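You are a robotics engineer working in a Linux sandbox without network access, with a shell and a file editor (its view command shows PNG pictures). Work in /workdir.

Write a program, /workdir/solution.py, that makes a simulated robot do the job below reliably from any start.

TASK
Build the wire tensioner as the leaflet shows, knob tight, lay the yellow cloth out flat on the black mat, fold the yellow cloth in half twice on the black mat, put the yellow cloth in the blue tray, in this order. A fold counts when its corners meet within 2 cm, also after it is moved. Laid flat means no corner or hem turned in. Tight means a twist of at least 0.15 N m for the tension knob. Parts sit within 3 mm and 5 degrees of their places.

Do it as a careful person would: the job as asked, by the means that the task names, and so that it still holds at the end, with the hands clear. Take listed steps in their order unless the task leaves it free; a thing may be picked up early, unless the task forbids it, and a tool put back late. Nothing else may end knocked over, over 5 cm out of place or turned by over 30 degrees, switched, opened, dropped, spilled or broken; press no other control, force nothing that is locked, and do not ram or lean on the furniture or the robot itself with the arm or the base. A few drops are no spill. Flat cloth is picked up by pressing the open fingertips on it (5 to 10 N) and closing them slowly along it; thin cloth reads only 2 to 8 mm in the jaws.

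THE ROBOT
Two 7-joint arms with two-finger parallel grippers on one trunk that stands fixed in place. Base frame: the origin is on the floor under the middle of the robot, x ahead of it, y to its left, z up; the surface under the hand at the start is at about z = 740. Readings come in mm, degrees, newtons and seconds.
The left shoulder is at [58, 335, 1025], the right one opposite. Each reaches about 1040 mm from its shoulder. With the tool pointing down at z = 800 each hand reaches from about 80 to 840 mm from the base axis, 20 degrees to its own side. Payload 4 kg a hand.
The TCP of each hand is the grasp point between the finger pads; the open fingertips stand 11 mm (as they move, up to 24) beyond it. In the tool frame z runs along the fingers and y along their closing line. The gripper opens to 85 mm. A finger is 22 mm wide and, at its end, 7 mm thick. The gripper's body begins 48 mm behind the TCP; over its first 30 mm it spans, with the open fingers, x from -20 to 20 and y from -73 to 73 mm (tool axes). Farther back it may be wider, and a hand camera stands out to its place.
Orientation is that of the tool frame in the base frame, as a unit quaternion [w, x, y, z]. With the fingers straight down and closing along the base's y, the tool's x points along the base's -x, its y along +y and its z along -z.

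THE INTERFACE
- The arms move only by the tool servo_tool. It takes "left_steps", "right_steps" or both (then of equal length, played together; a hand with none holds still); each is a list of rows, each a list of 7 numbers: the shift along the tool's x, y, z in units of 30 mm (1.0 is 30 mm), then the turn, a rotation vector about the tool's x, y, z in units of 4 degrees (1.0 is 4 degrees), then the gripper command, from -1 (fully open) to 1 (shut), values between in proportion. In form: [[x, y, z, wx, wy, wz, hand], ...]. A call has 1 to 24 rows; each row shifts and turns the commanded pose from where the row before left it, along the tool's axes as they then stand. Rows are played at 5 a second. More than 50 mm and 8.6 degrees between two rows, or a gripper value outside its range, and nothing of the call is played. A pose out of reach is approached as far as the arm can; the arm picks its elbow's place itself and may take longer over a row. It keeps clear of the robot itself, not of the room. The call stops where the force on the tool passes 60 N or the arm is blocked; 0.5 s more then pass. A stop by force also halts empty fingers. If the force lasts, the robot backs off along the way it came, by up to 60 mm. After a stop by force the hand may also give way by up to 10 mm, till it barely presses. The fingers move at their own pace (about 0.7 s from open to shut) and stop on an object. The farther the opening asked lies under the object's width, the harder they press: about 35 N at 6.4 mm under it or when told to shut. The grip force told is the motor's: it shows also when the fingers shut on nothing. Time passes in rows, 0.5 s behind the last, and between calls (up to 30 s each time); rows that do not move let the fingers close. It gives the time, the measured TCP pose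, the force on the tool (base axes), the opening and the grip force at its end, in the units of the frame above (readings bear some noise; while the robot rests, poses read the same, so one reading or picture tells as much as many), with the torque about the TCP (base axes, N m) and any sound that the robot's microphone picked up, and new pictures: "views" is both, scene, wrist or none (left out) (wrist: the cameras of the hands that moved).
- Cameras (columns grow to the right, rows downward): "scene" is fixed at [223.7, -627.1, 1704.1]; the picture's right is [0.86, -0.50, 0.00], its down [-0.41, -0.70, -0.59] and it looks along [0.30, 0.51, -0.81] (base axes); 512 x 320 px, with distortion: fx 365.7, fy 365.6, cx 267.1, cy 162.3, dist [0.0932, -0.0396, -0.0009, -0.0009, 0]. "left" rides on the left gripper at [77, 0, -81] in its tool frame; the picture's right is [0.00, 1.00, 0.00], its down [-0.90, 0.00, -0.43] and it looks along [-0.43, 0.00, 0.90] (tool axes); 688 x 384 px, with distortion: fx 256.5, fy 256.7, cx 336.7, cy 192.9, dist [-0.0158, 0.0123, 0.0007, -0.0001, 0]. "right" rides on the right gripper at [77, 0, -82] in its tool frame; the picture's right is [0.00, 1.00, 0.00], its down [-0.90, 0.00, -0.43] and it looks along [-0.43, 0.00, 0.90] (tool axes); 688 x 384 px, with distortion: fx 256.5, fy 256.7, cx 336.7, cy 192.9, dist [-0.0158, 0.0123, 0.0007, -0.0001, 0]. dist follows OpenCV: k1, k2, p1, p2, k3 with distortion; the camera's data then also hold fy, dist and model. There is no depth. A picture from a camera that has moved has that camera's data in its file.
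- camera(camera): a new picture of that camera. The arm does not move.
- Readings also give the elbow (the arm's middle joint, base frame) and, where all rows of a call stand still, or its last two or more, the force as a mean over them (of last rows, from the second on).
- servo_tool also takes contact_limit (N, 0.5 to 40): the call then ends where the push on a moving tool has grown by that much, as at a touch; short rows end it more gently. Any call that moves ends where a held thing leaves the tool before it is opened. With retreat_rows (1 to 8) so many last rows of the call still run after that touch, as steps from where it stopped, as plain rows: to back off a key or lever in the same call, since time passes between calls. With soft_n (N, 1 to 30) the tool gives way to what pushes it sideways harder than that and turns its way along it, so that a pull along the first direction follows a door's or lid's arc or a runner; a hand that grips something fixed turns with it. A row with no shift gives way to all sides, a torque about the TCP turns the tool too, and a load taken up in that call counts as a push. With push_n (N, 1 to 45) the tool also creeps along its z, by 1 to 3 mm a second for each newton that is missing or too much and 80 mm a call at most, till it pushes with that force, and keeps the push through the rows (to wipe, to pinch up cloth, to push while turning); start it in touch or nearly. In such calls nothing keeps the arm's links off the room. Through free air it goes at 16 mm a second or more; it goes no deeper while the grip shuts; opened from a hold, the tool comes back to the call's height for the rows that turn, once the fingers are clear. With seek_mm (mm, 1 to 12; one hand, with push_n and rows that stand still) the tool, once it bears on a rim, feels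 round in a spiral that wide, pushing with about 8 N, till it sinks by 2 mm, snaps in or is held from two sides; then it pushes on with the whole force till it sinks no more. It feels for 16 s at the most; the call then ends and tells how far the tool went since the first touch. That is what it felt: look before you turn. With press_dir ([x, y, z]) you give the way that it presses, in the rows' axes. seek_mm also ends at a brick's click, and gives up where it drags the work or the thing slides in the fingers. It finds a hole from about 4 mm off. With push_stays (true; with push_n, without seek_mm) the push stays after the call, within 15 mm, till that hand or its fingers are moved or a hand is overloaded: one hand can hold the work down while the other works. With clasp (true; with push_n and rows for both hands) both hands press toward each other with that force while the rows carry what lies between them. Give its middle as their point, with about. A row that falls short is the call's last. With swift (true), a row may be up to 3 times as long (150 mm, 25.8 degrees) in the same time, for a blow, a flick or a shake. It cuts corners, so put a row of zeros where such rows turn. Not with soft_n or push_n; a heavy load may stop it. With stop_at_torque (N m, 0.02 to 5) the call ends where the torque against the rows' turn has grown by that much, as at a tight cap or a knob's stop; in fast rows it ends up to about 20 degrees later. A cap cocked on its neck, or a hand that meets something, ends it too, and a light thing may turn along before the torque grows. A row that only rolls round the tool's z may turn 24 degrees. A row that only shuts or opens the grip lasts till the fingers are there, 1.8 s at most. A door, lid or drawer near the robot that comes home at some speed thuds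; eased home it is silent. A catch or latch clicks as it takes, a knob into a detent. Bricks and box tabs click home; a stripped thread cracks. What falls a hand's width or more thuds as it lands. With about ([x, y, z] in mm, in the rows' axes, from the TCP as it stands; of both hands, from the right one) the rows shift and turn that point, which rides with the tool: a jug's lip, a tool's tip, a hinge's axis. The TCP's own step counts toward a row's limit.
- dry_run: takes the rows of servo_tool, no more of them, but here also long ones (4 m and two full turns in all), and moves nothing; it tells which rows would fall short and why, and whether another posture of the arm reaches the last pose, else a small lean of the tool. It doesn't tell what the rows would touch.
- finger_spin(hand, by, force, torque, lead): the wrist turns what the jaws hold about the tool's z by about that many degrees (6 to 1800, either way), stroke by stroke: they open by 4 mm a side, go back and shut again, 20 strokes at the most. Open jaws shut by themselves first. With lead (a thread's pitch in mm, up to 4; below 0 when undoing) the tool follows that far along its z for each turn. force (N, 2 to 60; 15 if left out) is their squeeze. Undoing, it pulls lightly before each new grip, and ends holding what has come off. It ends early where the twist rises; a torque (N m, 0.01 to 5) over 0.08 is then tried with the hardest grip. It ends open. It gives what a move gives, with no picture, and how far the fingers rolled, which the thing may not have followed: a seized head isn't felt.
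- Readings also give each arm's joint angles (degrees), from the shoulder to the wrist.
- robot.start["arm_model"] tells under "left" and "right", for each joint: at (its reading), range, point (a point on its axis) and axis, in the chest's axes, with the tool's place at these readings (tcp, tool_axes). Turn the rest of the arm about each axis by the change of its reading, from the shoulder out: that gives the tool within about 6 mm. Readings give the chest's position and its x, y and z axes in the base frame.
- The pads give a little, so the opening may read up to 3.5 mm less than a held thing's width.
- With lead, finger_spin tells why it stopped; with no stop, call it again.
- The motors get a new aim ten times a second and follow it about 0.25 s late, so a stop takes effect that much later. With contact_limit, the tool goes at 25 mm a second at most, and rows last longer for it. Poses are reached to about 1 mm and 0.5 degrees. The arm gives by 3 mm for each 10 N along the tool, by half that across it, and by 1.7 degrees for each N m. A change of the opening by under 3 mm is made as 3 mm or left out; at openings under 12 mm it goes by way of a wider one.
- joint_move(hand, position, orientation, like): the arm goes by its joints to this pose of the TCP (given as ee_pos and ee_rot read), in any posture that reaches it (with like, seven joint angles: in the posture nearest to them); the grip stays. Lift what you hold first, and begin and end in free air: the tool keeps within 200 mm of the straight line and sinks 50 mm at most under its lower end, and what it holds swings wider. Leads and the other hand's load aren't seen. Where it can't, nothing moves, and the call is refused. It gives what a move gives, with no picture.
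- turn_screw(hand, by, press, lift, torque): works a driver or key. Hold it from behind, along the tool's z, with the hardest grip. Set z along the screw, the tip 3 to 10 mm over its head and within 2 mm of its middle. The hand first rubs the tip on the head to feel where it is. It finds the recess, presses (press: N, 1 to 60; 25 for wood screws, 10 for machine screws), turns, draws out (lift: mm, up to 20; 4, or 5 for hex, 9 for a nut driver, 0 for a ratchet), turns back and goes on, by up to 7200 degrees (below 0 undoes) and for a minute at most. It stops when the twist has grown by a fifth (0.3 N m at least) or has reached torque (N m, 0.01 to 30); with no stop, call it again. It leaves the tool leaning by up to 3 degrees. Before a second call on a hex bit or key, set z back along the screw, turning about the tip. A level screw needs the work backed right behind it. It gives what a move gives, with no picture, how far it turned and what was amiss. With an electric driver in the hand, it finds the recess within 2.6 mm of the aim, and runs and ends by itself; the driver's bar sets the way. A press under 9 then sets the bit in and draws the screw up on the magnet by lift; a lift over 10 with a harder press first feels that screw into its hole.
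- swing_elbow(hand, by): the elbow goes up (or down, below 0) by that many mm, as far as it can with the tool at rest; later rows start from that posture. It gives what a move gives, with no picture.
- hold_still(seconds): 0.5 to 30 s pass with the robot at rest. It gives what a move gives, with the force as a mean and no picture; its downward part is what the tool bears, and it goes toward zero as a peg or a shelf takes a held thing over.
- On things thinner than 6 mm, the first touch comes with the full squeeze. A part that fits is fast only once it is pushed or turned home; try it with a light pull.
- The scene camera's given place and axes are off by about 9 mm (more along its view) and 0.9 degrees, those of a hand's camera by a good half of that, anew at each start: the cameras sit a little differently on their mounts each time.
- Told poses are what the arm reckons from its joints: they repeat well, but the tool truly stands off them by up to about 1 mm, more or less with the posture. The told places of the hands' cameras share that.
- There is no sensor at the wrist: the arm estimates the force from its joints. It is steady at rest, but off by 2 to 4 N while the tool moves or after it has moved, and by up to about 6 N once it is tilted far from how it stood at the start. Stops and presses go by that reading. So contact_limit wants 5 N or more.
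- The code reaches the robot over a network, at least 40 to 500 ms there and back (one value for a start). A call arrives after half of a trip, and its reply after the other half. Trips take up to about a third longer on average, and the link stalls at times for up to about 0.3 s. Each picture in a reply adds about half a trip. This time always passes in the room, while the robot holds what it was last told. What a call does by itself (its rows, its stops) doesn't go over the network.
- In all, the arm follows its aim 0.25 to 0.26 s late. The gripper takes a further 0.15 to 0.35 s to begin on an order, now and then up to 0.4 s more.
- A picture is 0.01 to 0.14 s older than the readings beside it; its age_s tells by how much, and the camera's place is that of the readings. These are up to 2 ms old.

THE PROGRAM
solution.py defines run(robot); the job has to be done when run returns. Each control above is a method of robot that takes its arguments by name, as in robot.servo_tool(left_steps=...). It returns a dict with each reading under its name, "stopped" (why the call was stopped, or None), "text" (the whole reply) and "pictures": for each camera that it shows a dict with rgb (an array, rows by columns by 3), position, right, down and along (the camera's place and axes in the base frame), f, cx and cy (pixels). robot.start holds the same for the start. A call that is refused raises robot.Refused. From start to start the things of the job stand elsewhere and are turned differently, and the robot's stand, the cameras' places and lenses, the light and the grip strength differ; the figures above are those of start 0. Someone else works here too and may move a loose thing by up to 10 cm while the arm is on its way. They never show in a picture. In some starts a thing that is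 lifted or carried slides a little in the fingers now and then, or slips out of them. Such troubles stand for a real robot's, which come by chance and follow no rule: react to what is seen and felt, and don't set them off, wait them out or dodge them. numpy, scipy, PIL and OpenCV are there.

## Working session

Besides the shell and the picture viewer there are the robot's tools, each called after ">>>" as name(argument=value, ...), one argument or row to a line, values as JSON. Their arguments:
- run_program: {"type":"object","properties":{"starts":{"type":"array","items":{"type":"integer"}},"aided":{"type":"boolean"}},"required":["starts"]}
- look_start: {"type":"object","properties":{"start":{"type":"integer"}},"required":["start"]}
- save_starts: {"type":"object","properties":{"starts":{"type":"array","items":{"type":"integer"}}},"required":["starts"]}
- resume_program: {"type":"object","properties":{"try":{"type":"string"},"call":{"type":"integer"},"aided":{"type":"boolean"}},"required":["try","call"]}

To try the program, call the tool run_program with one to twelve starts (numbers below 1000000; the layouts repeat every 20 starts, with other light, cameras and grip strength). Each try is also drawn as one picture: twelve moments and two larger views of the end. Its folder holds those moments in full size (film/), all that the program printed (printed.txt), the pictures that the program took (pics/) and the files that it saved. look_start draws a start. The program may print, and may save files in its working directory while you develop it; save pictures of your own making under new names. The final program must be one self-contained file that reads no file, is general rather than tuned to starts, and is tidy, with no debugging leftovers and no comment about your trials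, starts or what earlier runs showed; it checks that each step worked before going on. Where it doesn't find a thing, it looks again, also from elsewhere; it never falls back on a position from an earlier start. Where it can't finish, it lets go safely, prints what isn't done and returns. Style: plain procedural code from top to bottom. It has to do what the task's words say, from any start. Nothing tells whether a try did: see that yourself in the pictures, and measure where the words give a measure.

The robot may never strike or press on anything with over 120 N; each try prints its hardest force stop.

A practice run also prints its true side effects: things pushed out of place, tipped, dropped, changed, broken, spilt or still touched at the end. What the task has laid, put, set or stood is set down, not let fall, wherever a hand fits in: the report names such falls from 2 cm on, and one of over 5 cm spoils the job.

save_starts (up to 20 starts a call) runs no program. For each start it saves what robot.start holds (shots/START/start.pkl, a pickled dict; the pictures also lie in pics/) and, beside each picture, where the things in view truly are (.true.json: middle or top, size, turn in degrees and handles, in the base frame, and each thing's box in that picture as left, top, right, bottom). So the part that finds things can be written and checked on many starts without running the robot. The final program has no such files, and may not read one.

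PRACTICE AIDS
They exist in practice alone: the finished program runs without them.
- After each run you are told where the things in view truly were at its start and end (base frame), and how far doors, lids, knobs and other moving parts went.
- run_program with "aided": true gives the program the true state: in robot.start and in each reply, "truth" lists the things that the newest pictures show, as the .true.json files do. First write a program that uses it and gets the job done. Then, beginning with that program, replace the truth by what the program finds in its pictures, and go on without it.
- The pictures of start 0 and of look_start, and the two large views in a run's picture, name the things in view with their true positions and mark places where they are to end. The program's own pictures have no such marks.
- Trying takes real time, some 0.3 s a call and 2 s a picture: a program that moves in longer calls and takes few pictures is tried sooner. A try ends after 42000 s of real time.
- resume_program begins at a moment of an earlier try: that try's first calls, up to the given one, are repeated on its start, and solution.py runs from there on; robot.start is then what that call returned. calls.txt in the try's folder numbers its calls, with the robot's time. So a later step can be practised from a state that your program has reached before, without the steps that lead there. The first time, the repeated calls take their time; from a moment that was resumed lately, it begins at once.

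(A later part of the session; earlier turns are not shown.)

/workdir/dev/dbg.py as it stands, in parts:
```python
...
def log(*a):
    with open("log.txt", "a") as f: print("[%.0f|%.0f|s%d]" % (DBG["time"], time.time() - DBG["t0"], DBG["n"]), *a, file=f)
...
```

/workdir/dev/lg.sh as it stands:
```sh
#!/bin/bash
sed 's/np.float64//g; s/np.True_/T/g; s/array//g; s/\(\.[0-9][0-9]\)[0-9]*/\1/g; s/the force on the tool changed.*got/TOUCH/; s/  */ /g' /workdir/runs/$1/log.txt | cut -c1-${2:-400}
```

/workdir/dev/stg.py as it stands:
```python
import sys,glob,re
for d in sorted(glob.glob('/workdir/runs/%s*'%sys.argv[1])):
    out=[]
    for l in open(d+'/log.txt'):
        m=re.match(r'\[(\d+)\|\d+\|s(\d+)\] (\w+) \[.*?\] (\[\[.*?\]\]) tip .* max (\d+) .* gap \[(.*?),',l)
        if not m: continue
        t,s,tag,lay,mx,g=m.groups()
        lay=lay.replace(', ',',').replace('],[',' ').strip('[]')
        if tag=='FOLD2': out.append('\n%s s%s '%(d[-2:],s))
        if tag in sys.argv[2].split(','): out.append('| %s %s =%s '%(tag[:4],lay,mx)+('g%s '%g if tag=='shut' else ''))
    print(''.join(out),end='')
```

```bash
cd /workdir/dev; python3 stg.py 104 FOLD2,slid,over,under,up,shut,hang,laid,TRAY 2>&1 | cut -c1-250 | head -170
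```

```text
| unde 1,-3,3 -49,-339,6 -53,-338,2 =343 | slid 1,-3,3 -41,-335,15 -42,-334,13 =338 | shut 0,-3,3 -44,-318,28 -45,-316,24 =322 g4.1 | over -1,-4,3 -11,-60,54 -12,-62,52 =82 
87 s96 | FOLD -1,-4,1 -8,7,3 -6,-3,5 =14 | slid -1,-2,6 -7,9,5 -6,1,11 =13 | over 0,-3,3 -7,9,4 -6,0,8 =13 | unde 4,-4,3 -1,4,2 0,-3,8 =10 | up 1,-3,1 -3,7,2 -3,-1,3 =11 | shut 1,-3,2 1,8,0 0,-1,3 =12 g4.1 | hang 1,-3,2 1,9,-1 0,-1,3 =12 | laid 0,-3,
87 s151 | FOLD 4,9,1 3,3,3 0,1,8 =11 | slid 4,8,-1 3,4,3 -2,3,16 =18 | over 5,9,-1 2,5,2 -1,4,10 =13 | unde 4,9,-2 3,6,3 -1,4,10 =14 | up 1,6,8 2,2,9 2,-3,11 =12 | shut 4,7,5 5,2,8 4,-5,10 =13 g4.9 | hang 5,7,5 5,2,8 5,-6,10 =13 | laid 6,6,5 5,1,8 2,
89 s104 | FOLD -1,-2,2 -5,15,0 -6,5,5 =18 | slid 0,-2,2 -4,15,-4 -7,6,5 =18 | over 0,-2,2 -5,14,-5 -6,5,3 =18 | unde 0,-2,1 -4,14,-6 -5,5,2 =18 | up 1,-2,2 -7,17,12 -8,5,13 =23 | shut 0,-3,1 -16,13,34 -16,0,37 =40 g2.9 | hang -3,-1,2 -55,-89,264 -56,
89 s160 | FOLD -2,-10,0 4,3,12 -9,2,7 =19 | slid -4,-8,2 8,-4,-2 -6,15,1 =24 | over -2,-8,4 7,0,-1 -8,18,-3 =27 | unde -2,-8,3 0,3,-3 -8,17,-4 =26 | up -2,-9,-2 2,6,-6 -5,21,0 =31 | shut -6,-7,-4 1,8,-1 -4,20,-3 =28 g9.1 | hang -5,-8,-3 2,9,-1 -4,20,
90 s104 | FOLD 5,6,2 5,10,2 1,12,3 =13 | slid 5,8,2 5,12,1 2,13,3 =13 | over 5,7,-1 4,11,-2 2,13,0 =13 | unde 3,7,0 2,12,-1 2,14,4 =15 | up 0,5,7 0,11,13 0,13,15 =20 | shut -9,-2,37 -6,7,39 -6,6,41 =42 g3.6 | hang -40,-33,262 -38,-24,263 -37,-25,266 
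90 s212 | FOLD 5,2,2 4,-10,3 6,-11,5 =13 | slid 6,3,4 4,-6,10 5,-5,12 =14 | over 5,3,2 5,-4,11 6,-5,12 =14 | unde 0,4,0 6,-4,11 7,-5,13 =17 | up 1,2,6 4,-8,8 6,-10,11 =16 | shut 4,2,5 4,-6,10 6,-12,15 =20 g5.2 | hang 4,2,5 4,-7,9 7,-12,14 =20 | laid 
91 s99 | FOLD 5,10,1 7,15,3 4,8,5 =17 | slid 4,10,0 6,16,2 3,11,7 =17 | over 4,8,-2 6,14,-1 3,11,3 =15 | unde 4,8,-2 6,14,-1 3,11,3 =15 | up 1,7,7 1,13,13 -1,11,12 =19 | shut -4,4,24 -1,12,27 -3,6,28 =30 g4.0 | hang -46,-48,266 -42,-41,268 -44,-47,26
92 s112 | FOLD 0,-4,2 -1,12,0 -6,-8,21 =29 | unde 4,-7,1 -41,-341,5 -50,-337,-3 =343 | slid 4,-7,1 -29,-334,17 -40,-333,7 =336 | shut 3,-7,1 -38,-318,27 -39,-313,19 =321 g3.2 | over 3,-6,2 -11,-59,54 -13,-60,47 =81 
92 s182 | FOLD 4,-6,3 -2,9,4 -6,-5,10 =16 | slid 2,-5,7 -1,8,6 -8,-4,13 =16 | over 2,-5,4 -2,10,4 -9,-2,13 =16 | unde 0,-4,8 -2,10,4 -9,-2,15 =17 | up 2,-5,1 -2,10,6 -6,-3,1 =16 | shut 2,-3,4 4,12,2 -1,-1,3 =15 g3.2 | hang 2,-4,3 5,12,2 -1,-1,3 =16 |
93 s113 | FOLD -1,1,9 -3,12,4 -6,-9,26 =30 | unde 8,7,1 -38,-331,10 -42,-338,4 =349 | slid 8,7,1 -33,-326,14 -36,-334,11 =344 | shut 8,7,1 -44,-305,22 -43,-311,24 =323 g3.6 | over 7,7,1 -8,-51,48 -6,-53,54 =81 
93 s150 | FOLD 7,6,1 6,3,3 6,5,11 =14 | slid 8,6,1 7,6,3 5,11,16 =20 | over 9,6,0 7,7,1 6,13,13 =19 | unde 7,7,1 7,7,3 6,13,14 =20 | up 3,4,10 1,6,12 -2,7,17 =19 | shut 7,5,6 9,8,7 8,6,9 =14 g4.3 | hang 7,5,6 8,7,7 8,4,9 =13 | laid 7,4,6 8,7,8 6,5,9 
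94 s112 | FOLD -1,-3,2 -1,13,4 -8,-30,32 =52 | unde 1,2,1 -15,-338,8 -18,-337,9 =341 | slid 0,1,1 -4,-335,19 -9,-332,16 =336 | shut 0,1,1 -13,-312,28 -15,-310,24 =315 g3.2 | over 1,0,1 -7,-59,54 -9,-60,51 =80 
94 s175 | FOLD 2,0,1 -5,-7,5 -8,-8,9 =16 | slid 1,2,1 -1,0,14 -17,-1,25 =30 | over 0,2,1 -2,1,13 -14,1,23 =27 | unde 2,1,1 6,-2,12 -7,-1,23 =24 | up 6,1,3 0,-3,12 -6,-5,6 =14 | shut 4,0,6 3,-4,7 -3,-10,5 =12 g4.0 | hang 5,1,6 3,-3,7 -1,-9,6 =12 | lai
95 s140 | FOLD -2,0,3 -2,-29,45 -9,-35,45 =58 | unde -3,-6,0 -14,-339,-5 0,-341,6 =341 | slid -3,-6,0 2,-334,8 5,-339,11 =339 | shut -3,-6,0 -3,-306,18 0,-308,23 =309 g3.2 | over -5,-4,0 -16,-57,45 -13,-55,49 =75 
97 s163 | FOLD -4,-4,-1 -15,1,17 -7,1,2 =23 | slid -4,-2,1 -20,3,35 -8,10,8 =40 | over -4,-3,1 -17,5,30 -8,12,2 =35 | unde -3,-3,1 -15,6,26 -8,13,-2 =31 | up -2,-2,-3 -16,2,6 1,19,-10 =28 | shut -4,-1,-5 -5,0,-3 -1,24,-9 =26 g4.4 | hang -3,-2,-4 -5,0
97 s257 | FOLD 1,0,2 -1,-12,2 -5,-14,9 =17 | slid 0,3,7 -2,-10,23 -7,-6,23 =25 | over 1,2,5 0,-7,16 -6,-5,19 =20 | unde 4,1,3 4,-8,15 -2,-7,18 =19 | up 0,1,5 0,-9,6 -2,-7,6 =11 | shut 2,1,3 -1,-9,6 -1,-8,6 =11 g4.0 | hang 2,1,3 0,-9,7 -1,-9,7 =12 | l
98 s97 | FOLD 1,0,4 4,-3,5 11,-8,16 =21 | slid 2,2,1 5,4,2 13,-1,17 =21 | over 1,3,2 4,6,1 13,1,11 =17 | unde 1,3,2 4,6,1 13,1,11 =17 | up 1,2,3 5,7,7 10,-1,16 =19 | shut 3,1,3 7,7,6 12,-1,16 =20 g4.5 | hang 2,0,3 8,6,6 12,-1,16 =20 | laid 3,1,3 9,6,
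98 s151 | FOLD 4,8,5 -12,1,6 -11,1,9 =18 | slid 4,11,2 -12,4,13 -11,4,19 =23 | over 4,11,4 -12,4,11 -12,4,14 =19 | unde 4,11,4 -12,4,11 -12,4,14 =19 | up 0,7,9 -8,2,-2 -8,2,1 =14 | shut 4,8,5 -5,2,-2 -4,2,1 =13 g5.1 | hang 4,8,5 -5,3,-2 -4,3,0 =13 | 
99 s104 | FOLD 3,8,1 1,10,2 1,7,4 =10 | slid 3,9,-1 1,10,0 0,7,3 =10 | over 3,9,-1 1,10,-1 0,9,3 =10 | unde 1,8,-1 1,10,-1 1,9,4 =10 | up 0,7,6 -1,10,9 -2,10,11 =15 | shut 4,7,3 5,12,3 5,11,5 =13 g4.5 | hang 4,7,3 5,12,3 5,10,5 =13 | laid 7,6,4 10,11
99 s163 | FOLD 1,-1,2 0,-7,3 -5,-9,10 =14 | slid 0,-1,3 -2,-9,5 -6,-11,25 =28 | over 0,-1,2 -2,-2,4 -5,-6,19 =20 | unde 0,-1,2 -2,-2,4 -5,-5,18 =19 | up -2,-2,2 0,13,-4 -2,0,5 =16 | shut -1,-2,2 1,15,-4 -1,-2,5 =19 g4.0 | hang 0,-3,2 1,15,-4 0,-3,5 =
```

```bash
cd /workdir/dev; ls ../ | head -30; ls -d ../tries/104* 2>/dev/null | head -2; cat lq.sh; cat stg.py
```

```text
__pycache__
dev
pics
runs
shots
solution.py
start0
tmp
#!/bin/bash
for r in "$@"; do for d in /workdir/runs/$r*; do echo "== $(basename $d)"; /workdir/dev/lg.sh $(basename $d) 260 | grep -v -E "tray \{|\] V " | sed 's/^\[[0-9]*|[0-9]*|/[/; s/open [0-9.]* //' | cut -c1-190; done; done
import sys,glob,re
for d in sorted(glob.glob('/workdir/runs/%s*'%sys.argv[1])):
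    out=[]
    for l in open(d+'/log.txt'):
        m=re.match(r'\[(\d+)\|\d+\|s(\d+)\] (\w+) \[.*?\] (\[\[.*?\]\]) tip .* max (\d+) .* gap \[(.*?),',l)
        if not m: continue
        t,s,tag,lay,mx,g=m.groups()
        lay=lay.replace(', ',',').replace('],[',' ').strip('[]')
        if tag=='FOLD2': out.append('\n%s s%s '%(d[-2:],s))
        if tag in sys.argv[2].split(','): out.append('| %s %s =%s '%(tag[:4],lay,mx)+('g%s '%g if tag=='shut' else ''))
    print(''.join(out),end='')
```

```bash
cd /workdir/runs; for s in 89 90 91 87 99 93; do echo == $s; grep -E "\] (edge|corner|slid|over|down|under|up|shut) " 104_start$s/log.txt | awk '/\] edge/{n++} n==1' | head -8 | cut -c1-230; done; sed -n '/def tlayers/,/^def /p' ../dev/cl.py
```

```text
== 89
[662|1208|s92] edge 7.9
[674|1240|s95] under [590, -169, 743] [[1, -4, 1], [-47, -337, 1], [-53, -335, 0]] tip [[44, -38, -22], [37, -37, -23]] max 340 open 0.43 top 861.0 gap [70.3, 2.9]
[678|1252|s96] slid [590, -165, 743] [[1, -4, 1], [-29, -332, 17], [-36, -332, 12]] tip [[39, -38, 1], [32, -37, -4]] max 334 open 0.44 top 861.0 gap [29.5, 2.9]
[680|1261|s97] shut [589, -146, 743] [[1, -4, 1], [-42, -307, 30], [-45, -305, 26]] tip [[30, -22, 21], [27, -20, 17]] max 311 open 0.4 top 859.0 gap [2.9, 2.9]
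[694|1317|s100] over [581, -153, 743] [[0, -3, 2], [-9, -60, 58], [-9, -61, 55]] tip [[26, 1, 32], [26, -1, 29]] max 84 open 0.25 top 807.0 gap [2.9, 35.3]
== 90
[766|1414|s92] edge 2.3
[778|1462|s95] under [593, -19, 743] [[5, 7, 2], [-55, -329, 2], [-58, -333, 1]] tip [[48, -32, -22], [45, -36, -23]] max 346 open 0.45 top 864.0 gap [70.4, 2.3]
[781|1482|s96] slid [593, -17, 743] [[6, 7, 2], [-46, -326, 12], [-49, -330, 6]] tip [[35, -32, -6], [32, -36, -12]] max 342 open 0.45 top 864.0 gap [29.5, 2.3]
[784|1493|s97] shut [593, -3, 743] [[7, 6, 2], [-54, -306, 29], [-55, -309, 30]] tip [[29, -16, 19], [28, -19, 20]] max 322 open 0.43 top 863.0 gap [3.6, 2.3]
[798|1556|s100] over [585, -11, 743] [[6, 7, 2], [-4, -51, 51], [-3, -53, 56]] tip [[27, 2, 25], [27, 0, 30]] max 81 open 0.26 top 799.0 gap [2.9, 35.3]
== 91
[691|1225|s87] edge 2.3
[704|1258|s90] under [595, -62, 743] [[5, 11, 1], [-48, -328, 9], [-50, -332, 10]] tip [[51, -33, -15], [49, -37, -14]] max 347 open 0.45 top 867.0 gap [70.3, 2.3]
[708|1270|s91] slid [596, -59, 743] [[4, 9, 1], [-42, -321, 15], [-41, -323, 16]] tip [[31, -32, -1], [31, -34, 0]] max 336 open 0.44 top 867.0 gap [29.7, 2.3]
[710|1277|s92] shut [592, -46, 743] [[5, 9, 2], [-46, -304, 28], [-45, -306, 28]] tip [[25, -18, 21], [25, -20, 21]] max 319 open 0.43 top 866.0 gap [3.6, 2.3]
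[726|1340|s95] over [589, -51, 743] [[4, 9, 1], [-7, -49, 55], [-8, -50, 57]] tip [[25, 1, 28], [24, 0, 30]] max 83 open 0.25 top 804.0 gap [2.6, 35.6]
== 87
[650|1167|s84] edge 3.2
[662|1196|s87] under [613, -78, 743] [[1, -3, 3], [-49, -339, 6], [-53, -338, 2]] tip [[48, -38, -17], [44, -36, -21]] max 343 open 0.44 top 862.0 gap [69.9, 2.7]
[666|1206|s88] slid [613, -77, 743] [[1, -3, 3], [-41, -335, 15], [-42, -334, 13]] tip [[29, -36, -2], [28, -35, -4]] max 338 open 0.43 top 862.0 gap [30.0, 2.7]
[667|1211|s89] shut [612, -66, 743] [[0, -3, 3], [-44, -318, 28], [-45, -316, 24]] tip [[27, -19, 20], [26, -17, 16]] max 322 open 0.44 top 862.0 gap [4.1, 2.7]
[681|1257|s92] over [607, -69, 743] [[-1, -4, 3], [-11, -60, 54], [-12, -62, 52]] tip [[26, 1, 27], [25, -1, 25]] max 82 open 0.25 top 800.0 gap [3.2, 34.8]
== 99
[790|1558|s92] edge 3.2
[804|1602|s95] under [598, -126, 743] [[3, 9, 1], [-46, -328, 8], [-45, -332, 8]] tip [[50, -30, -15], [51, -34, -15]] max 345 open 0.45 top 865.0 gap [70.0, 2.8]
[808|1615|s96] slid [598, -125, 743] [[3, 8, 1], [-36, -321, 16], [-34, -324, 15]] tip [[33, -28, -1], [34, -31, -2]] max 335 open 0.44 top 865.0 gap [29.5, 2.8]
[810|1623|s97] shut [596, -112, 743] [[3, 8, 1], [-42, -308, 28], [-41, -306, 24]] tip [[26, -17, 20], [27, -16, 16]] max 320 open 0.43 top 864.0 gap [3.2, 2.8]
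[827|1680|s100] over [592, -116, 743] [[2, 8, 1], [-9, -50, 53], [-8, -51, 51]] tip [[25, 0, 26], [26, -1, 24]] max 79 open 0.25 top 801.0 gap [2.8, 35.2]
== 93
[622|1084|s78] edge 2.9
[749|1333|s89] corner 1 own 3 missing 3.0 in 0 z 5
[752|1335|s90] corner 3 own 1 missing 1.7 in -1 z 6
[767|1358|s95] corner 1 own 3 missing 3.1 in -1 z 5
[771|1360|s96] corner 3 own 1 missing 2.2 in -1 z 3
def tlayers(tag, cam):
    if cam: shoot(cam, tag)
    if not tcloth(): return
    c = tcloth()[0]
    if "order" not in DBG: return tlog(tag)
    c = c[DBG["order"]]; far = heading(DBG["far"]); R = np.array([[*far, 0], [far[1], -far[0], 0], [0, 0, 1]]); f = lambda v: (v @ R.T).round().astype(int).tolist()
    h = DBG.get("holder", "left"); tip = arm[h]["pose"][:3] + 24.3 * axes_of(arm[h]["pose"])[:, 2]
    log(tag, c[0].round().astype(int).tolist(), f(c[1:] - c[0]), "tip", f(c[2:] - tip), "max", apart()["max"], "open", tcloth()[1], "top", tcloth()[2], "gap", [round(arm[h]["gap"], 1) for h in HANDS])
def name_layers(outline):
```

```bash
cd /workdir/dev; cat > et.py <<'E'
import sys,glob,re,numpy as np
for run in sys.argv[1:]:
  for d in sorted(glob.glob('/workdir/runs/%s*'%run)):
    edge=None; row=''
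    for l in open(d+'/log.txt'):
        m=re.match(r'\[(\d+)\|\d+\|s(\d+)\] edge \[ *([-\d.]+),? +([-\d.]+)',l)
        if m:
            edge=np.array([float(m.group(3)),float(m.group(4)),740]); row='%s s%s e%d,%d '%(d[-11:],m.group(2),edge[0],edge[1]); continue
        if edge is None: continue
        m=re.match(r'\[.*?\] corner \[(.*?)\]',l)
        if m: row+='seen(%s) '%','.join('%d'%float(x) for x in m.group(1).replace(',',' ').split())
        m=re.match(r'\[(\d+)\|\d+\|s(\d+)\] (\w+) (\[.*?\]) (\[\[.*?\]\]) tip (\[\[.*?\]\]) max (\d+) .* gap \[(.*?),',l)
        if not m: continue
        t,s,tag,c0,lay,tip,mx,g=m.groups()
        c0=np.array(eval(c0))-edge
        if tag in('slid','over','down','under','up','shut'): row+='%s %d,%d,%d | '%(tag[:2],*c0.round())
        if tag=='shut': row+='s%s g%s '%(s,g)
        if tag=='TRAY': print(row,'=>',mx); edge=None
E
python3 et.py 101 102 104
```

```text
101_start76 s98 e210,15 sl -30,14,-29 | ov -18,16,-40 | seen(-31,-3) do -18,16,-40 | un -18,21,-39 | up -16,32,-9 | sh -4,30,-12 | s104 g4.4  => 36
101_start76 s161 e210,15 sl -28,-3,-9 | ov -24,-3,-16 | seen(-29,-2) do -24,-3,-16 | un -24,4,-15 | up -22,8,32 | sh -22,9,28 | s167 g4.4  => 14
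101_start77 s141 e210,15 sl -20,5,-6 | ov -18,6,-9 | seen(-34,5) do -18,6,-9 | un -18,7,-10 | up -13,18,36 | sh -14,14,30 | s147 g4.0  => 19
101_start78 s114 e261,50 sl -29,9,-23 | ov -24,8,-28 | seen(-35,-1) do -24,8,-28 | un -23,17,-27 | up -20,26,16 | sh -20,25,14 | s120 g5.2  => 27
101_start78 s180 e260,50 sl -20,-10,-8 | ov -20,-10,-9 | seen(-35,-1) do -20,-10,-9 | un -20,0,-9 | up -12,7,42 | sh -12,3,37 | s186 g4.1  => 25
101_start79 s106 e210,14 sl -20,2,-10 | ov -19,3,-12 | seen(-27,2) do -19,3,-12 | un -19,7,-12 | up -17,14,36 | sh -17,12,31 | s112 g5.3  => 22
101_start81 s115 e210,50 sl -26,12,-23 | ov -17,12,-30 | seen(-28,9) do -17,12,-30 | un -12,31,-30 | up -14,41,10 | sh -15,38,10 | s121 g5.1  => 32
101_start81 s178 e210,50 sl -30,5,-13 | ov -24,6,-20 | seen(-28,2) do -24,6,-20 | un -24,13,-19 | up -24,16,29 | sh -26,16,26 | s184 g4.5  => 15
101_start83 s112 e360,50 sl -25,-3,-8 | ov -22,-2,-15 | seen(-31,-1) do -22,-2,-15 | un -23,5,-15 | up -21,9,32 | sh -21,9,30 | s118 g4.9  => 13
101_start84 s107 e210,50 sl -25,-3,-4 | ov -26,-2,-5 | seen(-32,1) do -26,-2,-5 | un -26,-2,-4 | up -12,11,43 | sh -9,5,38 | s113 g4.0  => 28
101_start84 s166 e210,50 sl -30,17,-9 | ov -26,19,-20 | seen(-34,6) do -26,19,-20 | un -26,19,-19 | up -26,27,26 | sh -24,26,23 | s172 g4.4  => 16
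101_start86 s146 e310,50 sl -32,3,-6 | ov -28,4,-16 | seen(-35,1) do -28,4,-16 | un -28,10,-15 | up -26,16,35 | sh -26,12,29 | s152 g3.9  => 18
101_start86 s203 e310,50 sl -26,-6,-11 | ov -20,-4,-21 | seen(-29,6) do -20,-4,-21 | un -17,21,-23 | up -21,28,21 | sh -25,20,27 | s209 g4.8  => 26
104_start87 s101 e359,50 sl -24,-2,-6 | ov -24,-1,-7 | seen(-28,8) do -24,-1,-7 | un -26,6,-6 | up -12,14,45 | sh -8,9,41 | s107 g4.1  => 20
104_start87 s156 e360,50 sl -21,1,-6 | ov -21,3,-7 | seen(-27,0) do -21,3,-7 | un -21,3,-7 | up -15,13,36 | sh -16,9,32 | s162 g4.9  => 15
104_start89 s109 e209,-35 sl -14,1,1 | ov -14,1,0 | seen(-27,9) do -14,1,0 | un -14,2,1 | up -6,7,28 | sh -12,-3,1 | s115 g2.9  => 139
104_start89 s165 e209,-35 sl -21,7,-5 | ov -19,9,-14 | seen(-18,3) do -19,9,-14 | un -19,9,-13 | up -18,19,33 | sh -19,13,26 | s171 g9.1  => 23
104_start90 s109 e309,50 sl -17,3,-3 | ov -17,4,-6 | seen(-29,5) do -17,4,-6 | un -17,4,-6 | up -10,15,34 | sh -15,0,0 | s115 g3.6  => 96
104_start90 s217 e309,50 sl -26,7,-8 | ov -25,8,-14 | seen(-27,5) do -25,8,-14 | un -25,9,-12 | up -19,20,36 | sh -20,17,28 | s223 g5.2  => 16
104_start91 s104 e210,50 sl -14,4,-2 | ov -16,5,-4 | seen(-30,5) do -16,5,-4 | un -16,5,-4 | up -8,16,35 | sh -12,6,10 | s110 g4.0  => 61
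104_start92 s187 e259,48 sl -19,3,-1 | ov -19,3,-2 | seen(-28,9) do -19,3,-2 | un -19,3,-3 | up -7,14,40 | sh -4,12,38 | s193 g3.2  => 22
104_start93 s155 e209,50 sl -17,9,-6 | ov -17,10,-6 | seen(-31,10) do -17,10,-6 | un -17,10,-7 | up -9,20,36 | sh -6,17,33 | s161 g4.3  => 11
104_start94 s180 e360,15 sl -22,-1,-12 | ov -21,-1,-15 | seen(-20,0) do -21,-1,-14 | un -21,7,-14 | up -19,14,31 | sh -20,12,28 | s186 g4.0  => 21
104_start97 s168 e210,13 sl -28,-1,-6 | ov -28,0,-6 | seen(-26,0) do -28,-1,-6 | un -28,1,-6 | up -22,12,39 | sh -22,9,37 | s174 g4.4  => 30
104_start97 s262 e210,13 sl -28,4,-7 | ov -28,5,-12 | seen(-26,4) do -28,5,-12 | un -28,9,-11 | up -20,19,38 | sh -22,13,32 | s268 g4.0  => 14
104_start98 s102 e260,50 sl -28,18,-7 | ov -26,18,-15 | seen(-30,8) do -26,18,-15 | un -26,18,-15 | up -26,28,29 | sh -26,25,23 | s108 g4.5  => 16
104_start98 s156 e260,50 sl -20,4,-8 | ov -20,5,-9 | seen(-29,3) do -20,5,-9 | un -20,5,-9 | up -16,17,35 | sh -18,15,30 | s162 g5.1  => 19
104_start99 s109 e210,15 sl -18,3,-4 | ov -16,3,-6 | seen(-25,5) do -16,3,-6 | un -16,4,-6 | up -8,15,37 | sh -6,13,32 | s115 g4.5  => 14
104_start99 s168 e210,15 sl -30,6,-1 | ov -30,6,-4 | seen(-27,6) do -30,6,-5 | un -30,6,-4 | up -22,17,40 | sh -20,12,36 | s174 g4.0  => 16
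```

```bash
cd /workdir/dev; ./lg.sh 104_start96 170 | awk '/BUILT/{f=1} f' | grep -v -E "tray \{|\] V " | cut -c1-170 | head -120
```

```text
[454|852|s63] BUILT
[468|891|s65] pinched [('left', 10.5, ([600., 346., 771., 110., 0., -0.]))]
[481|925|s67] VIEW [[569, 107, 743], [380, 47, 743], [392, -144, 743], [498, -51, 745]] 0.59 772.0 [85.2, 85.2]
[481|926|s67] choice 0.56 0 0.24 False None
[494|943|s67] pinched [('left', 1.9, ([396., 26., 768., 129., -0., 0.]))]
[508|981|s69] VIEW [[418, 35, 746], [625, 146, 743], [453, 2, 743], [240, -39, 743]] 0.51 773.0 [84.9, 85.2]
[508|981|s69] choice 0.47 0 None True (False, 66, (1.0), 240, False)
[525|1025|s69] pinched [('left', 3.1, ([604., 125., 766., 40., 0., -0.])), ('right', 2.8, ([ 262., -25., 767., -147., 1., -1.]))]
[531|1047|s69] taut 185 190 190 [((-1.1), 3.1), ((0.2), 2.5)]
[531|1047|s69] span 415 240 240
[544|1085|s71] VIEW [[368, 54, 743], [562, 196, 759], [347, -8, 743], [563, -199, 746]] 0.53 778.0 [85.2, 85.2]
[544|1086|s71] choice 0.52 0 0.3 False (True, -50, (-1.0), 340.0, False)
[555|1099|s71] pinched [('left', 2.5, ([394., -45., 768., 225., 0., -0.])), ('right', 3.7, ([ 555., -175., 767., -71., -0., 0.]))]
[562|1117|s71] taut 104 106 171 [((-2.8), 2.5), ((0.9), 2.5)]
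[562|1117|s71] span 289 340.0 340.0
[575|1148|s73] VIEW [[586, -139, 748], [603, 145, 749], [293, 188, 743], [283, -98, 746]] 0.94 764.0 [84.9, 85.2]
[575|1148|s73] true open 0.94 top 22 short [15, 27, 14, 34]
[575|1148|s73] flat? [34.1 0.3 21. 16.6] True 24.6 0.90 [(2.1), (4.1), (2.3), (2.1)]
[578|1150|s74] corner 2 own 1 missing 11.5 in 10 z 6
[581|1152|s77] corner 0 own 3 missing 0.9 in -2 z 3
[600|1173|s77] nip 2.5
[610|1188|s77] edge 2.8
[647|1257|s78] nip 2.5
[657|1274|s80] VIEW [[613, -116, 748], [611, 166, 750], [297, 199, 743], [282, -93, 743]] 1.0 755.0 [85.2, 85.2]
[657|1274|s80] true open 1.00 top 13 short [18, 24, 8, 8]
[657|1274|s80] flat? [ 6. 3.3 15.2 8.9] True 9.3 0.96 [(2.1), (4.3), (1.9), (1.9)]
[657|1274|s80] flat? [ 6. 3.3 15.2 8.9] True 9.3 0.96 [(2.1), (4.3), (1.9), (1.9)]
[657|1274|s80] pull [T, np.False_]
[666|1287|s80] drawn [([1.7, 0.7, 6.3]), ([ 3.9, -1.2, 4.8])]
[670|1291|s82] VIEW [[584, -113, 748], [580, 167, 749], [263, 205, 743], [247, -93, 743]] 1.0 755.0 [85.2, 85.2]
[670|1291|s82] true open 1.00 top 13 short [20, 21, 2, 2]
[670|1291|s82] flat? [ 1.4 4.2 15.3 1.8] True 8.8 0.97 [(1.9), (4.2), (1.4), (2.3)]
[672|1292|s83] corner 2 own 1 missing 14.3 in 10 z 6
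[676|1296|s86] corner 0 own 3 missing -0.2 in -1 z 0
[694|1324|s86] nip 4.0
[704|1342|s86] edge 2.8
[753|1467|s87] nip 1.9
[764|1498|s89] VIEW [[676, -14, 742], [591, 179, 755], [364, 268, 742], [403, -12, 743]] 0.65 773.0 [84.9, 85.2]
[764|1499|s89] choice 0.63 0 0.61 False (True, 89, (1.0), 340.0, False)
[779|1523|s89] pinched [('left', 4.0, ([659., 6., 768., 121., -0., -1.])), ('right', 3.7, ([ 458., 12., 768., -255., 1., -0.]))]
[788|1557|s89] taut 102 127 171 [((-2.8), 2.5), ((1.2), 3.1)]
[788|1557|s89] span 320 340.0 300.0
[802|1596|s91] VIEW [[597, 175, 744], [323, 167, 753], [293, -148, 743], [591, -139, 743]] 0.96 760.0 [85.2, 85.2]
[802|1596|s91] true open 0.96 top 18 short [26, 23, 2, 26]
[802|1596|s91] flat? [ 3.7 28.2 5.9 20.4] False 17.9 0.91 [(2.2), (3.2), (4.7), (0.3)]
[805|1599|s93] corner 1 own 3 missing 1.9 in -2 z 0
[808|1601|s94] corner 3 own 1 missing 14.2 in 10 z 10
[836|1652|s95] nip 3.7
[845|1668|s95] edge 2.8
[877|1731|s96] nip 3.1
[888|1749|s98] VIEW [[505, 250, 745], [304, 178, 746], [211, -51, 741], [498, 0, 743]] 0.64 772.0 [84.9, 85.2]
[888|1749|s98] choice 0.61 1 0.75 False (True, 80, (1.0), 340.0, False)
[897|1762|s98] pinched [('left', 3.1, ([441., -6., 768., 103., -0., -1.])), ('right', 4.7, ([267., -29., 768., -76., 0., 0.]))]
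[904|1781|s98] taut 88 96 152 [((-2.0), 3.1), ((1.7), 2.5)]
[904|1781|s98] span 297 340.0 340.0
[918|1814|s100] VIEW [[266, 187, 744], [300, -94, 748], [608, -114, 743], [594, 178, 744]] 0.96 754.0 [85.2, 85.2]
[918|1814|s100] true open 0.96 top 12 short [17, 31, 8, 12]
[918|1814|s100] flat? [26.9 9.4 11.3 2.9] False 10.7 0.93 [(3.4), (1.8), (3.3)]
[921|1815|s101] corner 2 own 3 missing 1.3 in -1 z 1
[924|1819|s104] corner 0 own 1 missing 15.0 in 11 z 5
[943|1844|s104] nip 3.7
[952|1858|s104] edge 2.8
[996|1937|s105] nip 5.3
[1006|1957|s107] VIEW [[194, 41, 675], [284, -108, 747], [522, -185, 743], [453, 94, 744]] 0.65 760.0 [85.2, 85.2]
[1006|1957|s107] choice 0.6 2 0.85 False (True, -13, (1.0), 340.0, False)
[1017|1968|s107] pinched [('left', 3.1, ([463., 32., 768., 196., -0., -0.])), ('right', 4.7, ([ 496., -132., 768., -160., 0., -1.]))]
[1024|1987|s107] taut 83 96 152 [((-2.4), 3.1), ((1.5), 2.5)]
[1024|1987|s107] span 297 340.0 340.0
[1039|2019|s109] VIEW [[299, 192, 743], [304, -89, 748], [604, -117, 743], [590, 175, 743]] 0.85 773.0 [85.2, 84.9]
[1039|2019|s109] true open 0.85 top 31 short [19, 39, 8, 49]
[1039|2019|s109] flat? [34.4 9.2 46.4 7.4] False 49.3 0.82 [(4.4), (3.3), (6.1)]
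[1039|2019|s109] choice 0.82 0 0.42 False (True, -87, (1.0), 300.0, False)
[1048|2035|s109] pinched [('left', 3.1, ([310., 164., 766., 108., 0., -0.])), ('right', 1.6, ([542., 143., 768., -61., 0., -1.]))]
[1057|2067|s109] taut 117 134 171 [((-1.5), 4.7), ((3.3), 1.6)]
[1057|2067|s109] span 334 300.0 300.0
[1070|2104|s111] VIEW [[617, 155, 747], [338, 146, 747], [344, -165, 743], [613, -123, 744]] 0.92 772.0 [85.2, 85.2]
[1070|2104|s111] true open 0.92 top 30 short [21, 29, 28, 62]
[1070|2104|s111] flat? [23.9 59. 4.2 21.9] False 34.9 0.87 [(3.2), (1.5), (580.4), (0.7)]
[1073|2106|s113] corner 1 own 3 missing 9.7 in -1 z 1
[1076|2108|s114] corner 3 own 1 missing 14.6 in 10 z 4
[1106|2152|s115] nip 0.0
[1116|2169|s115] edge 2.8
[1145|2228|s116] nip 2.8
[1169|2260|s116] nip 1.9
[1173|2268|s116] over [[600, 194, 747], [393, 85, 745], [319, -164, 743], [601, -133, 749]] 0.93 764.0 [1.9, 45.3]
[1176|2276|s116] short [(([337., 151., 795., 47., -17., -18.]), ([345., 144., 801., 47., -14., -15.]), ([ 34., 26., 7., 145., 38., -14., 66.]))] 
[1176|2278|s116] short [(([337., 151., 795., 47., -17., -18.]), ([346., 144., 801., 47., -14., -15.]), ([ 28., 26., -0., 145., 25., -12., 79.]))] 
[1177|2280|s116] short [(([337., 151., 795., 47., -17., -18.]), ([345., 144., 801., 47., -14., -15.]), ([ 28., 26., -0., 145., 25., -12., 79.]))] 
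[1178|2282|s116] short [(([337., 151., 795., 47., -17., -18.]), ([345., 144., 800., 47., -14., -15.]), ([ 24., 27., -6., 145., 11., -12., 93.]))] 
[1179|2284|s116] short [(([337., 151., 795., 47., -17., -18.]), ([345., 145., 800., 47., -14., -15.]), ([ 17., 28., -14., 145., -8., -12., 112.]))] 
[1187|2297|s118] VIEW [[600, 194, 747], [332, 149, 751], [319, -163, 743], [601, -133, 749]] 0.99 757.0 [85.2, 85.2]
[1187|2297|s118] true open 0.99 top 15 short [28, 28, 16, 13]
[1187|2297|s118] flat? [13.2 14.5 12.7 23.3] True 7.3 0.94 [(3.4), (1.9), (2.1), (2.2)]
[1187|2297|s118] flat? [13.2 14.5 12.7 23.3] True 7.3 0.94 [(3.4), (1.9), (2.1), (2.2)]
[1187|2297|s118] pull [np.False_, T]
[1197|2312|s118] drawn [([-0.2, -1.6, 9.4]), ([-1. , -0.9, 7.8])]
[1200|2316|s120] VIEW [[638, 190, 745], [358, 153, 750], [348, -161, 743], [632, -139, 746]] 1.0 754.0 [85.2, 85.2]
[1200|2316|s120] true open 1.00 top 12 short [18, 26, 15, 11]
[1200|2316|s120] flat? [13.7 12.7 1.7 22.7] False 7.4 0.96 [(3.5), (1.8), (2.9), (1.8)]
[1203|2318|s122] corner 1 own 3 missing 2.6 in -2 z 3
[1206|2320|s123] corner 3 own 1 missing 10.4 in 10 z 7
[1236|2367|s124] nip 3.7
[1245|2380|s124] edge 3.1
[1269|2420|s125] nip 2.8
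[1279|2434|s127] VIEW [[628, 197, 745], [348, 161, 747], [340, -154, 743], [623, -129, 746]] 1.0 754.0 [85.2, 85.2]
[1279|2434|s127] true open 1.00 top 12 short [18, 25, 16, 14]
[1279|2434|s127] flat? [13.3 15.7 -0.3 21.8] False 6.7 0.96 [(3.3), (1.6), (2.8)]
[1282|2436|s129] corner 1 own 3 missing 2.8 in -1 z 3
[1285|2438|s130] corner 3 own 1 missing 14.7 in 12 z 4
[1297|2449|s131] nip 1.9
[1300|2457|s131] over [[622, 202, 745], [409, 108, 746], [337, -153, 743], [621, -126, 746]] 0.92 771.0 [1.9, 85.2]
[1310|2470|s133] VIEW [[622, 202, 745], [351, 160, 750], [337, -153, 743], [621, -126, 746]] 0.98 758.0 [85.2, 85.2]
[1310|2470|s133] true open 0.98 top 16 short [26, 27, 15, 12]
[1310|2470|s133] flat? [13.5 14. 9.8 22.6] False 8.0 0.94 [(3.4), (1.5), (2.2), (4.9)]
[1310|2470|s133] choice 0.95 0 0.42 False (True, 0, (-1.0), 340.0, True)
[1319|2485|s133] pinched [('left', 6.8, ([394., 164., 769., 96., -0., 0.])), ('right', 2.5, ([ 396., -141., 768., -86., 0., -0.]))]
[1337|2530|s135] VIEW [[588, 216, 747], [304, 181, 748], [294, -127, 743], [577, -116, 743]] 0.95 763.0 [85.2, 85.2]
[1337|2530|s135] true open 0.95 top 21 short [14, 32, 17, 8]
[1337|2530|s135] flat? [16.3 10. -3.5 28.8] False 18.5 0.92 [(7.5), (1.9), (3.2), (1.9)]
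[1340|2533|s137] corner 1 own 3 missing 2.8 in -1 z 0
```

```bash
cd /workdir/dev; grep -n "^def " p6_handling.py p5_cloth.py | cut -c1-120; sed -n '/^def ears_of/,$p' p6_handling.py
```

```text
p6_handling.py:9:def pinch_from(place, direction, share=1.0, gap=PINCH_GAP):
p6_handling.py:14:def pinch_along_hem(stretch, inward):
p6_handling.py:20:def pinch_across_tip(outline, index, gap=PINCH_GAP):
p6_handling.py:30:def room_at(xy, yaw, gap):
p6_handling.py:36:def fit_hand(hand, pinch, turn, goal):
p6_handling.py:48:def sweep_jaws(pinches, opening, force):
p6_handling.py:62:def fingertips(hand):
p6_handling.py:67:def gripping(hands):
p6_handling.py:71:def hover(pinches, height):
p6_handling.py:78:def pinch_up(pinches, above=28):
p6_handling.py:89:def finger_pose(xy, height, gap, yaw, lean, toward):
p6_handling.py:97:def work_jaws(hand, pose_for, gaps, **options):
p6_handling.py:105:def take_folded_edge(hand, spot, inward, yaw, first, layers):
p6_handling.py:121:def carry(stations, step, holders=None):
p6_handling.py:136:def let_go():
p6_handling.py:151:def drape_line(hand):
p6_handling.py:157:def drape(hand, yaw, length):
p6_handling.py:170:def heap_in(picture, centre, half):
p6_handling.py:176:def note_rims(picture):
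p6_handling.py:185:def find_heap():
p6_handling.py:200:def corner_pinch(hand, heap, inset):
p6_handling.py:218:def fetch_cloth():
p6_handling.py:238:def cloth_middle(depth, width, way):
p6_handling.py:246:def plan_spread(pinches, inward, depth, ridges=False):
p6_handling.py:261:def pair_poses(middle, half, turn, height, yaws, level=False, lean=(0.0, 0.0)):
p6_handling.py:266:def held_pair():
p6_handling.py:273:def lift_pair(goal, goal_turn, height, taut):
p6_handling.py:291:def draw_taut(height, longest):
p6_handling.py:300:def spread(job):
p6_handling.py:341:def press_and_draw(spots, shifts, force=6):
p6_handling.py:353:def pull_hem(outline, far):
p6_handling.py:368:def just_held(tip):
p6_handling.py:372:def hem_spread(outline, tips):
p6_handling.py:403:def diagonal_spread(outline):
p6_handling.py:414:def drape_by_tip(outline, tips, skip):
p6_handling.py:433:def is_ear(missing):
p6_handling.py:437:def shows_ear(outline):
p6_handling.py:442:def ears_of(outline):
p6_handling.py:459:def nip_ear(hand, spot, yaw, height):
p6_handling.py:470:def bend_back(hand, hinge, outward, depth):
p6_handling.py:503:def lay_flat():
p5_cloth.py:8:def yellow_in(picture, centre, half, z):
p5_cloth.py:21:def cloth_in(pictures, centre, half, height=1.0):
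p5_cloth.py:32:def area_of(outline):
p5_cloth.py:36:def outline_of(patch, origin):
p5_cloth.py:47:def tips_of(outline):
p5_cloth.py:69:def stretch_of(outline, first, last):
p5_cloth.py:74:def inward_of(stretch):
p5_cloth.py:79:def corners_of(outline):
p5_cloth.py:85:def sides_of(outline):
p5_cloth.py:91:def full_sides(outline):
p5_cloth.py:97:def corners_show(outline, blunt):
p5_cloth.py:103:def outward_at(corners, k):
p5_cloth.py:107:def corner_end(outline, near, outward):
p5_cloth.py:116:def deepest_dent(outline):
p5_cloth.py:122:def lies_flat(outline):
p5_cloth.py:130:def on_mat(outline):
p5_cloth.py:134:def look_at_mat():
def ears_of(outline):
    """Look at each corner from just outside it. Returns those that are turned in: hand, place, outward direction, depth."""
    corners, ears = corners_of(outline), []
    for pair in ((2, 1), (3, 0)):
        for hand in HANDS:
            arm[hand]["grip"] = -1.0
        cross_over({hand: viewing_pose(corners[k] + 40 * outward_at(corners, k), world["table"] + 260, 90 * SIDE[hand], 20)
                    for hand, k in zip(HANDS, pair)}, over_stud(), step=48, within=15)
        for hand, k in zip(HANDS, pair):
            seen, outward = cloth_in([shoot(hand)], corners[k], 110), outward_at(corners, k)
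            end, missing = corner_end(outline if seen is None else seen, corners[k], outward)
            tear("corner", k, end, outward, missing)
            if is_ear(missing):
                ears.append((hand, end - max(12 - missing, 0) * outward, outward, max(missing, 12)))
    return ears


def nip_ear(hand, spot, yaw, height):
    """Shut the jaws just clear of the cloth, on a tip that stands up from it. Returns whether they hold a single layer."""
    arm[hand]["grip"] = grip_for(56)
    go(hand, tip_pose(hand, spot, 40, yaw, level=True))
    go(hand, tip_pose(hand, spot, height, yaw, level=True), step=8, within=0.8)
    set_jaws({hand: 0}, 12)
    hold(hand, 2)
    log("nip", arm[hand]["gap"])
    return 0.6 < arm[hand]["gap"] < 2.1


def bend_back(hand, hinge, outward, depth):
    """Straighten a corner's tip that stays turned in, by bending it as far the other way.

    A tip that lies underneath is first brought to the top by turning the whole corner over."""
    pinch = fit_hand(hand, {"at": hinge, "line": bearing(outward), "gap": 56}, 0, hinge - 135 * outward)
    park(HANDS[hand == "left"])
    if pinch is None or not hover({hand: pinch}, 40):
        log("no room for ear")
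        return
    yaw = pinch["yaw"]

    def along(*stations):
        return carry([{hand: tip_pose(hand, hinge - back * outward, height, yaw, lean=lean_toward(outward, lean))}
                      for back, height, lean in stations], 10)

    def let_fall(toward):
        work_jaws(hand, lambda gap: finger_pose(hinge, 0, gap, yaw, arm[hand]["pose"][4:], -toward), [0, 15, 30, 45, 45])
        go(hand, at_height(hand, arm[hand]["pose"][2] + 35), step=10)

    if nip_ear(hand, hinge, yaw, 3.5):
        along((10, 25, 0), (45, 42, 0), (85, 20, 0), (92, 6, 0))
        tsee("over", hand)
        along((80, 28, 0), (45, 42, -10), (16, 28, -25))
    else:
        set_jaws({hand: 56})
        if take_folded_edge(hand, hinge - (depth + 10) * outward, -outward, yaw, depth + 24, 1):
            along((depth + 25, 30, 0), (depth + 54, 36, 0), (depth + 98, 8, 0))
            let_fall(-outward)
            if nip_ear(hand, hinge - (2 * depth + 109) * outward, yaw, 5) or gripping([hand]):
                along((110, 35, 0), (55, 45, 0), (8, 20, 0), (0, 4, 0))
    let_fall(outward)


def lay_flat():
    """Work the cloth open on the mat till it lies flat. Returns its outline.

    Draped from a corner it shows the opposite one; spread by both it is a triangle; spread by a hem it opens."""
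    best_share, stalls, drapes, bends, triangle, pulls = 0.0, 0, 0, 0, False, []
    for _ in range(ROUNDS):
        outline = look_at_mat()
        tlog("VIEW")
        if outline is None or np.mean(within_rectangle(outline, world["mat"]) > -25) < 0.5:
            fetch_cloth()
            continue
        share = area_of(outline) / LONG_SIDE / SHORT_SIDE
        if share > 0.8: log("true", *flatness())
        ears = ears_of(outline) if share > 0.87 and bends < 3 and (lies_flat(outline) or shows_ear(outline)) else []
        for ear in ears:
            bend_back(*ear)
        if ears:
            bends, pulls = bends + 1, pulls or [False, True]
            continue
        if share > 0.8 and lies_flat(outline) and on_mat(outline):
            return outline
        if share > 0.8 and pulls and corners_show(outline, 9):
            log("pull", pulls)
            pull_hem(outline, pulls.pop())
            continue
        stalls = 0 if share > best_share + 0.02 else stalls + 1
        best_share = max(best_share, share)
        tips = tips_of(outline)
        hem = hem_spread(outline, tips)
        diagonal = None if triangle or share > 0.6 else diagonal_spread(outline)
        least = 0.03 if triangle or share > 0.6 else 0.6 if diagonal else 0.4
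        job = hem if hem and hem["score"] > least else diagonal
        log("choice", round(share, 2), stalls, hem and round(hem["score"], 2), bool(diagonal), job and (job is hem, round(job["turn"]), job["way"], job["depth"], job["ridges"]))
        if job and stalls < (8 if share > 0.8 else 3):
            triangle, bends, pulls = spread(job), 0, [job["way"] < 0, job["way"] > 0]
            continue
        if not drape_by_tip(outline, tips, drapes // 3):
            fetch_cloth()
        best_share, stalls, drapes, triangle, pulls = 0.0, 0, drapes + 1, False, []
    raise Trouble("the cloth does not lie flat")
```

```bash
cd /workdir/dev; cat zk.py; ls ../runs/104_start96/ | head; ls ../runs/104_start96/ | grep -E "^s(07[0-9]|08[0-9]|12[0-9]|13[0-2])" | grep png | tr '\n' ' '
```

```text
# zk.py RUN_startN corner half zoom cols a-b|names : crops round one true corner
exec(open('/workdir/dev/off.py').read())
ims=[]; H=int(sys.argv[1]); Z=float(sys.argv[2])
for spec in sys.argv[4:]:
  run,k,nums=spec.split(':')
  for n in nums.split(','):
    f=glob.glob(f'/workdir/runs/{run}/s%03d*.png'%int(n))[0]; p=load(f,True)
    if 'yellow cloth' not in p['truth']: continue
    c=np.array(p['truth']['yellow cloth'][0]['own_corners'])[int(k)]; q=project(p,c); m=np.clip(q,0,(687,383))
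    im=bgr(cv2.resize(cv2.getRectSubPix(p['rgb'],(2*H,2*H),tuple(map(float,m))),None,fx=Z,fy=Z,interpolation=cv2.INTER_CUBIC))
    cv2.circle(im,tuple(int(v) for v in (q-m+H)*Z),2,(255,0,255),-1)
    cv2.putText(im,f.split('runs/')[1].replace('_start',' ')[:-4],(3,14),0,0.45,(0,255,255),1); ims.append(im)
mont(ims,'/workdir/tmp/m.png',int(sys.argv[3]))
calls.txt
film
film.png
log.txt
pics
printed.txt
s001_l_look_for_mat.pkl
s001_l_look_for_mat.png
s002_l_look_for_mat.pkl
s002_l_look_for_mat.png
s070_l_look_at_mat.png s071_r_look_at_mat.png s072_l_look_at_mat.png s073_r_look_at_mat.png s074_l_ears_of.png s075_r_ears_of.png s076_l_ears_of.png s077_r_ears_of.png s078_l_edge.png s079_l_look_at_mat.png s080_r_look_at_mat.png s081_l_look_at_mat.png s082_r_look_at_mat.png s083_l_ears_of.png s084_r_ears_of.png s085_l_ears_of.png s086_r_ears_of.png s087_l_edge.png s088_l_look_at_mat.png s089_r_look_at_mat.png s120_r_look_at_mat.png s121_l_ears_of.png s122_r_ears_of.png s123_l_ears_of.png s124_r_ears_of.png s125_l_edge.png s126_l_look_at_mat.png s127_r_look_at_mat.png s128_l_ears_of.png s129_r_ears_of.png s130_l_ears_of.png s131_r_ears_of.png s132_l_look_at_mat.png 
```

```bash
cd /workdir/dev; python3 zk.py 40 4 4 104_start96:1:66,68,70,74,78,83,87,94,123,125,130,132
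```

```text
(no output)
```

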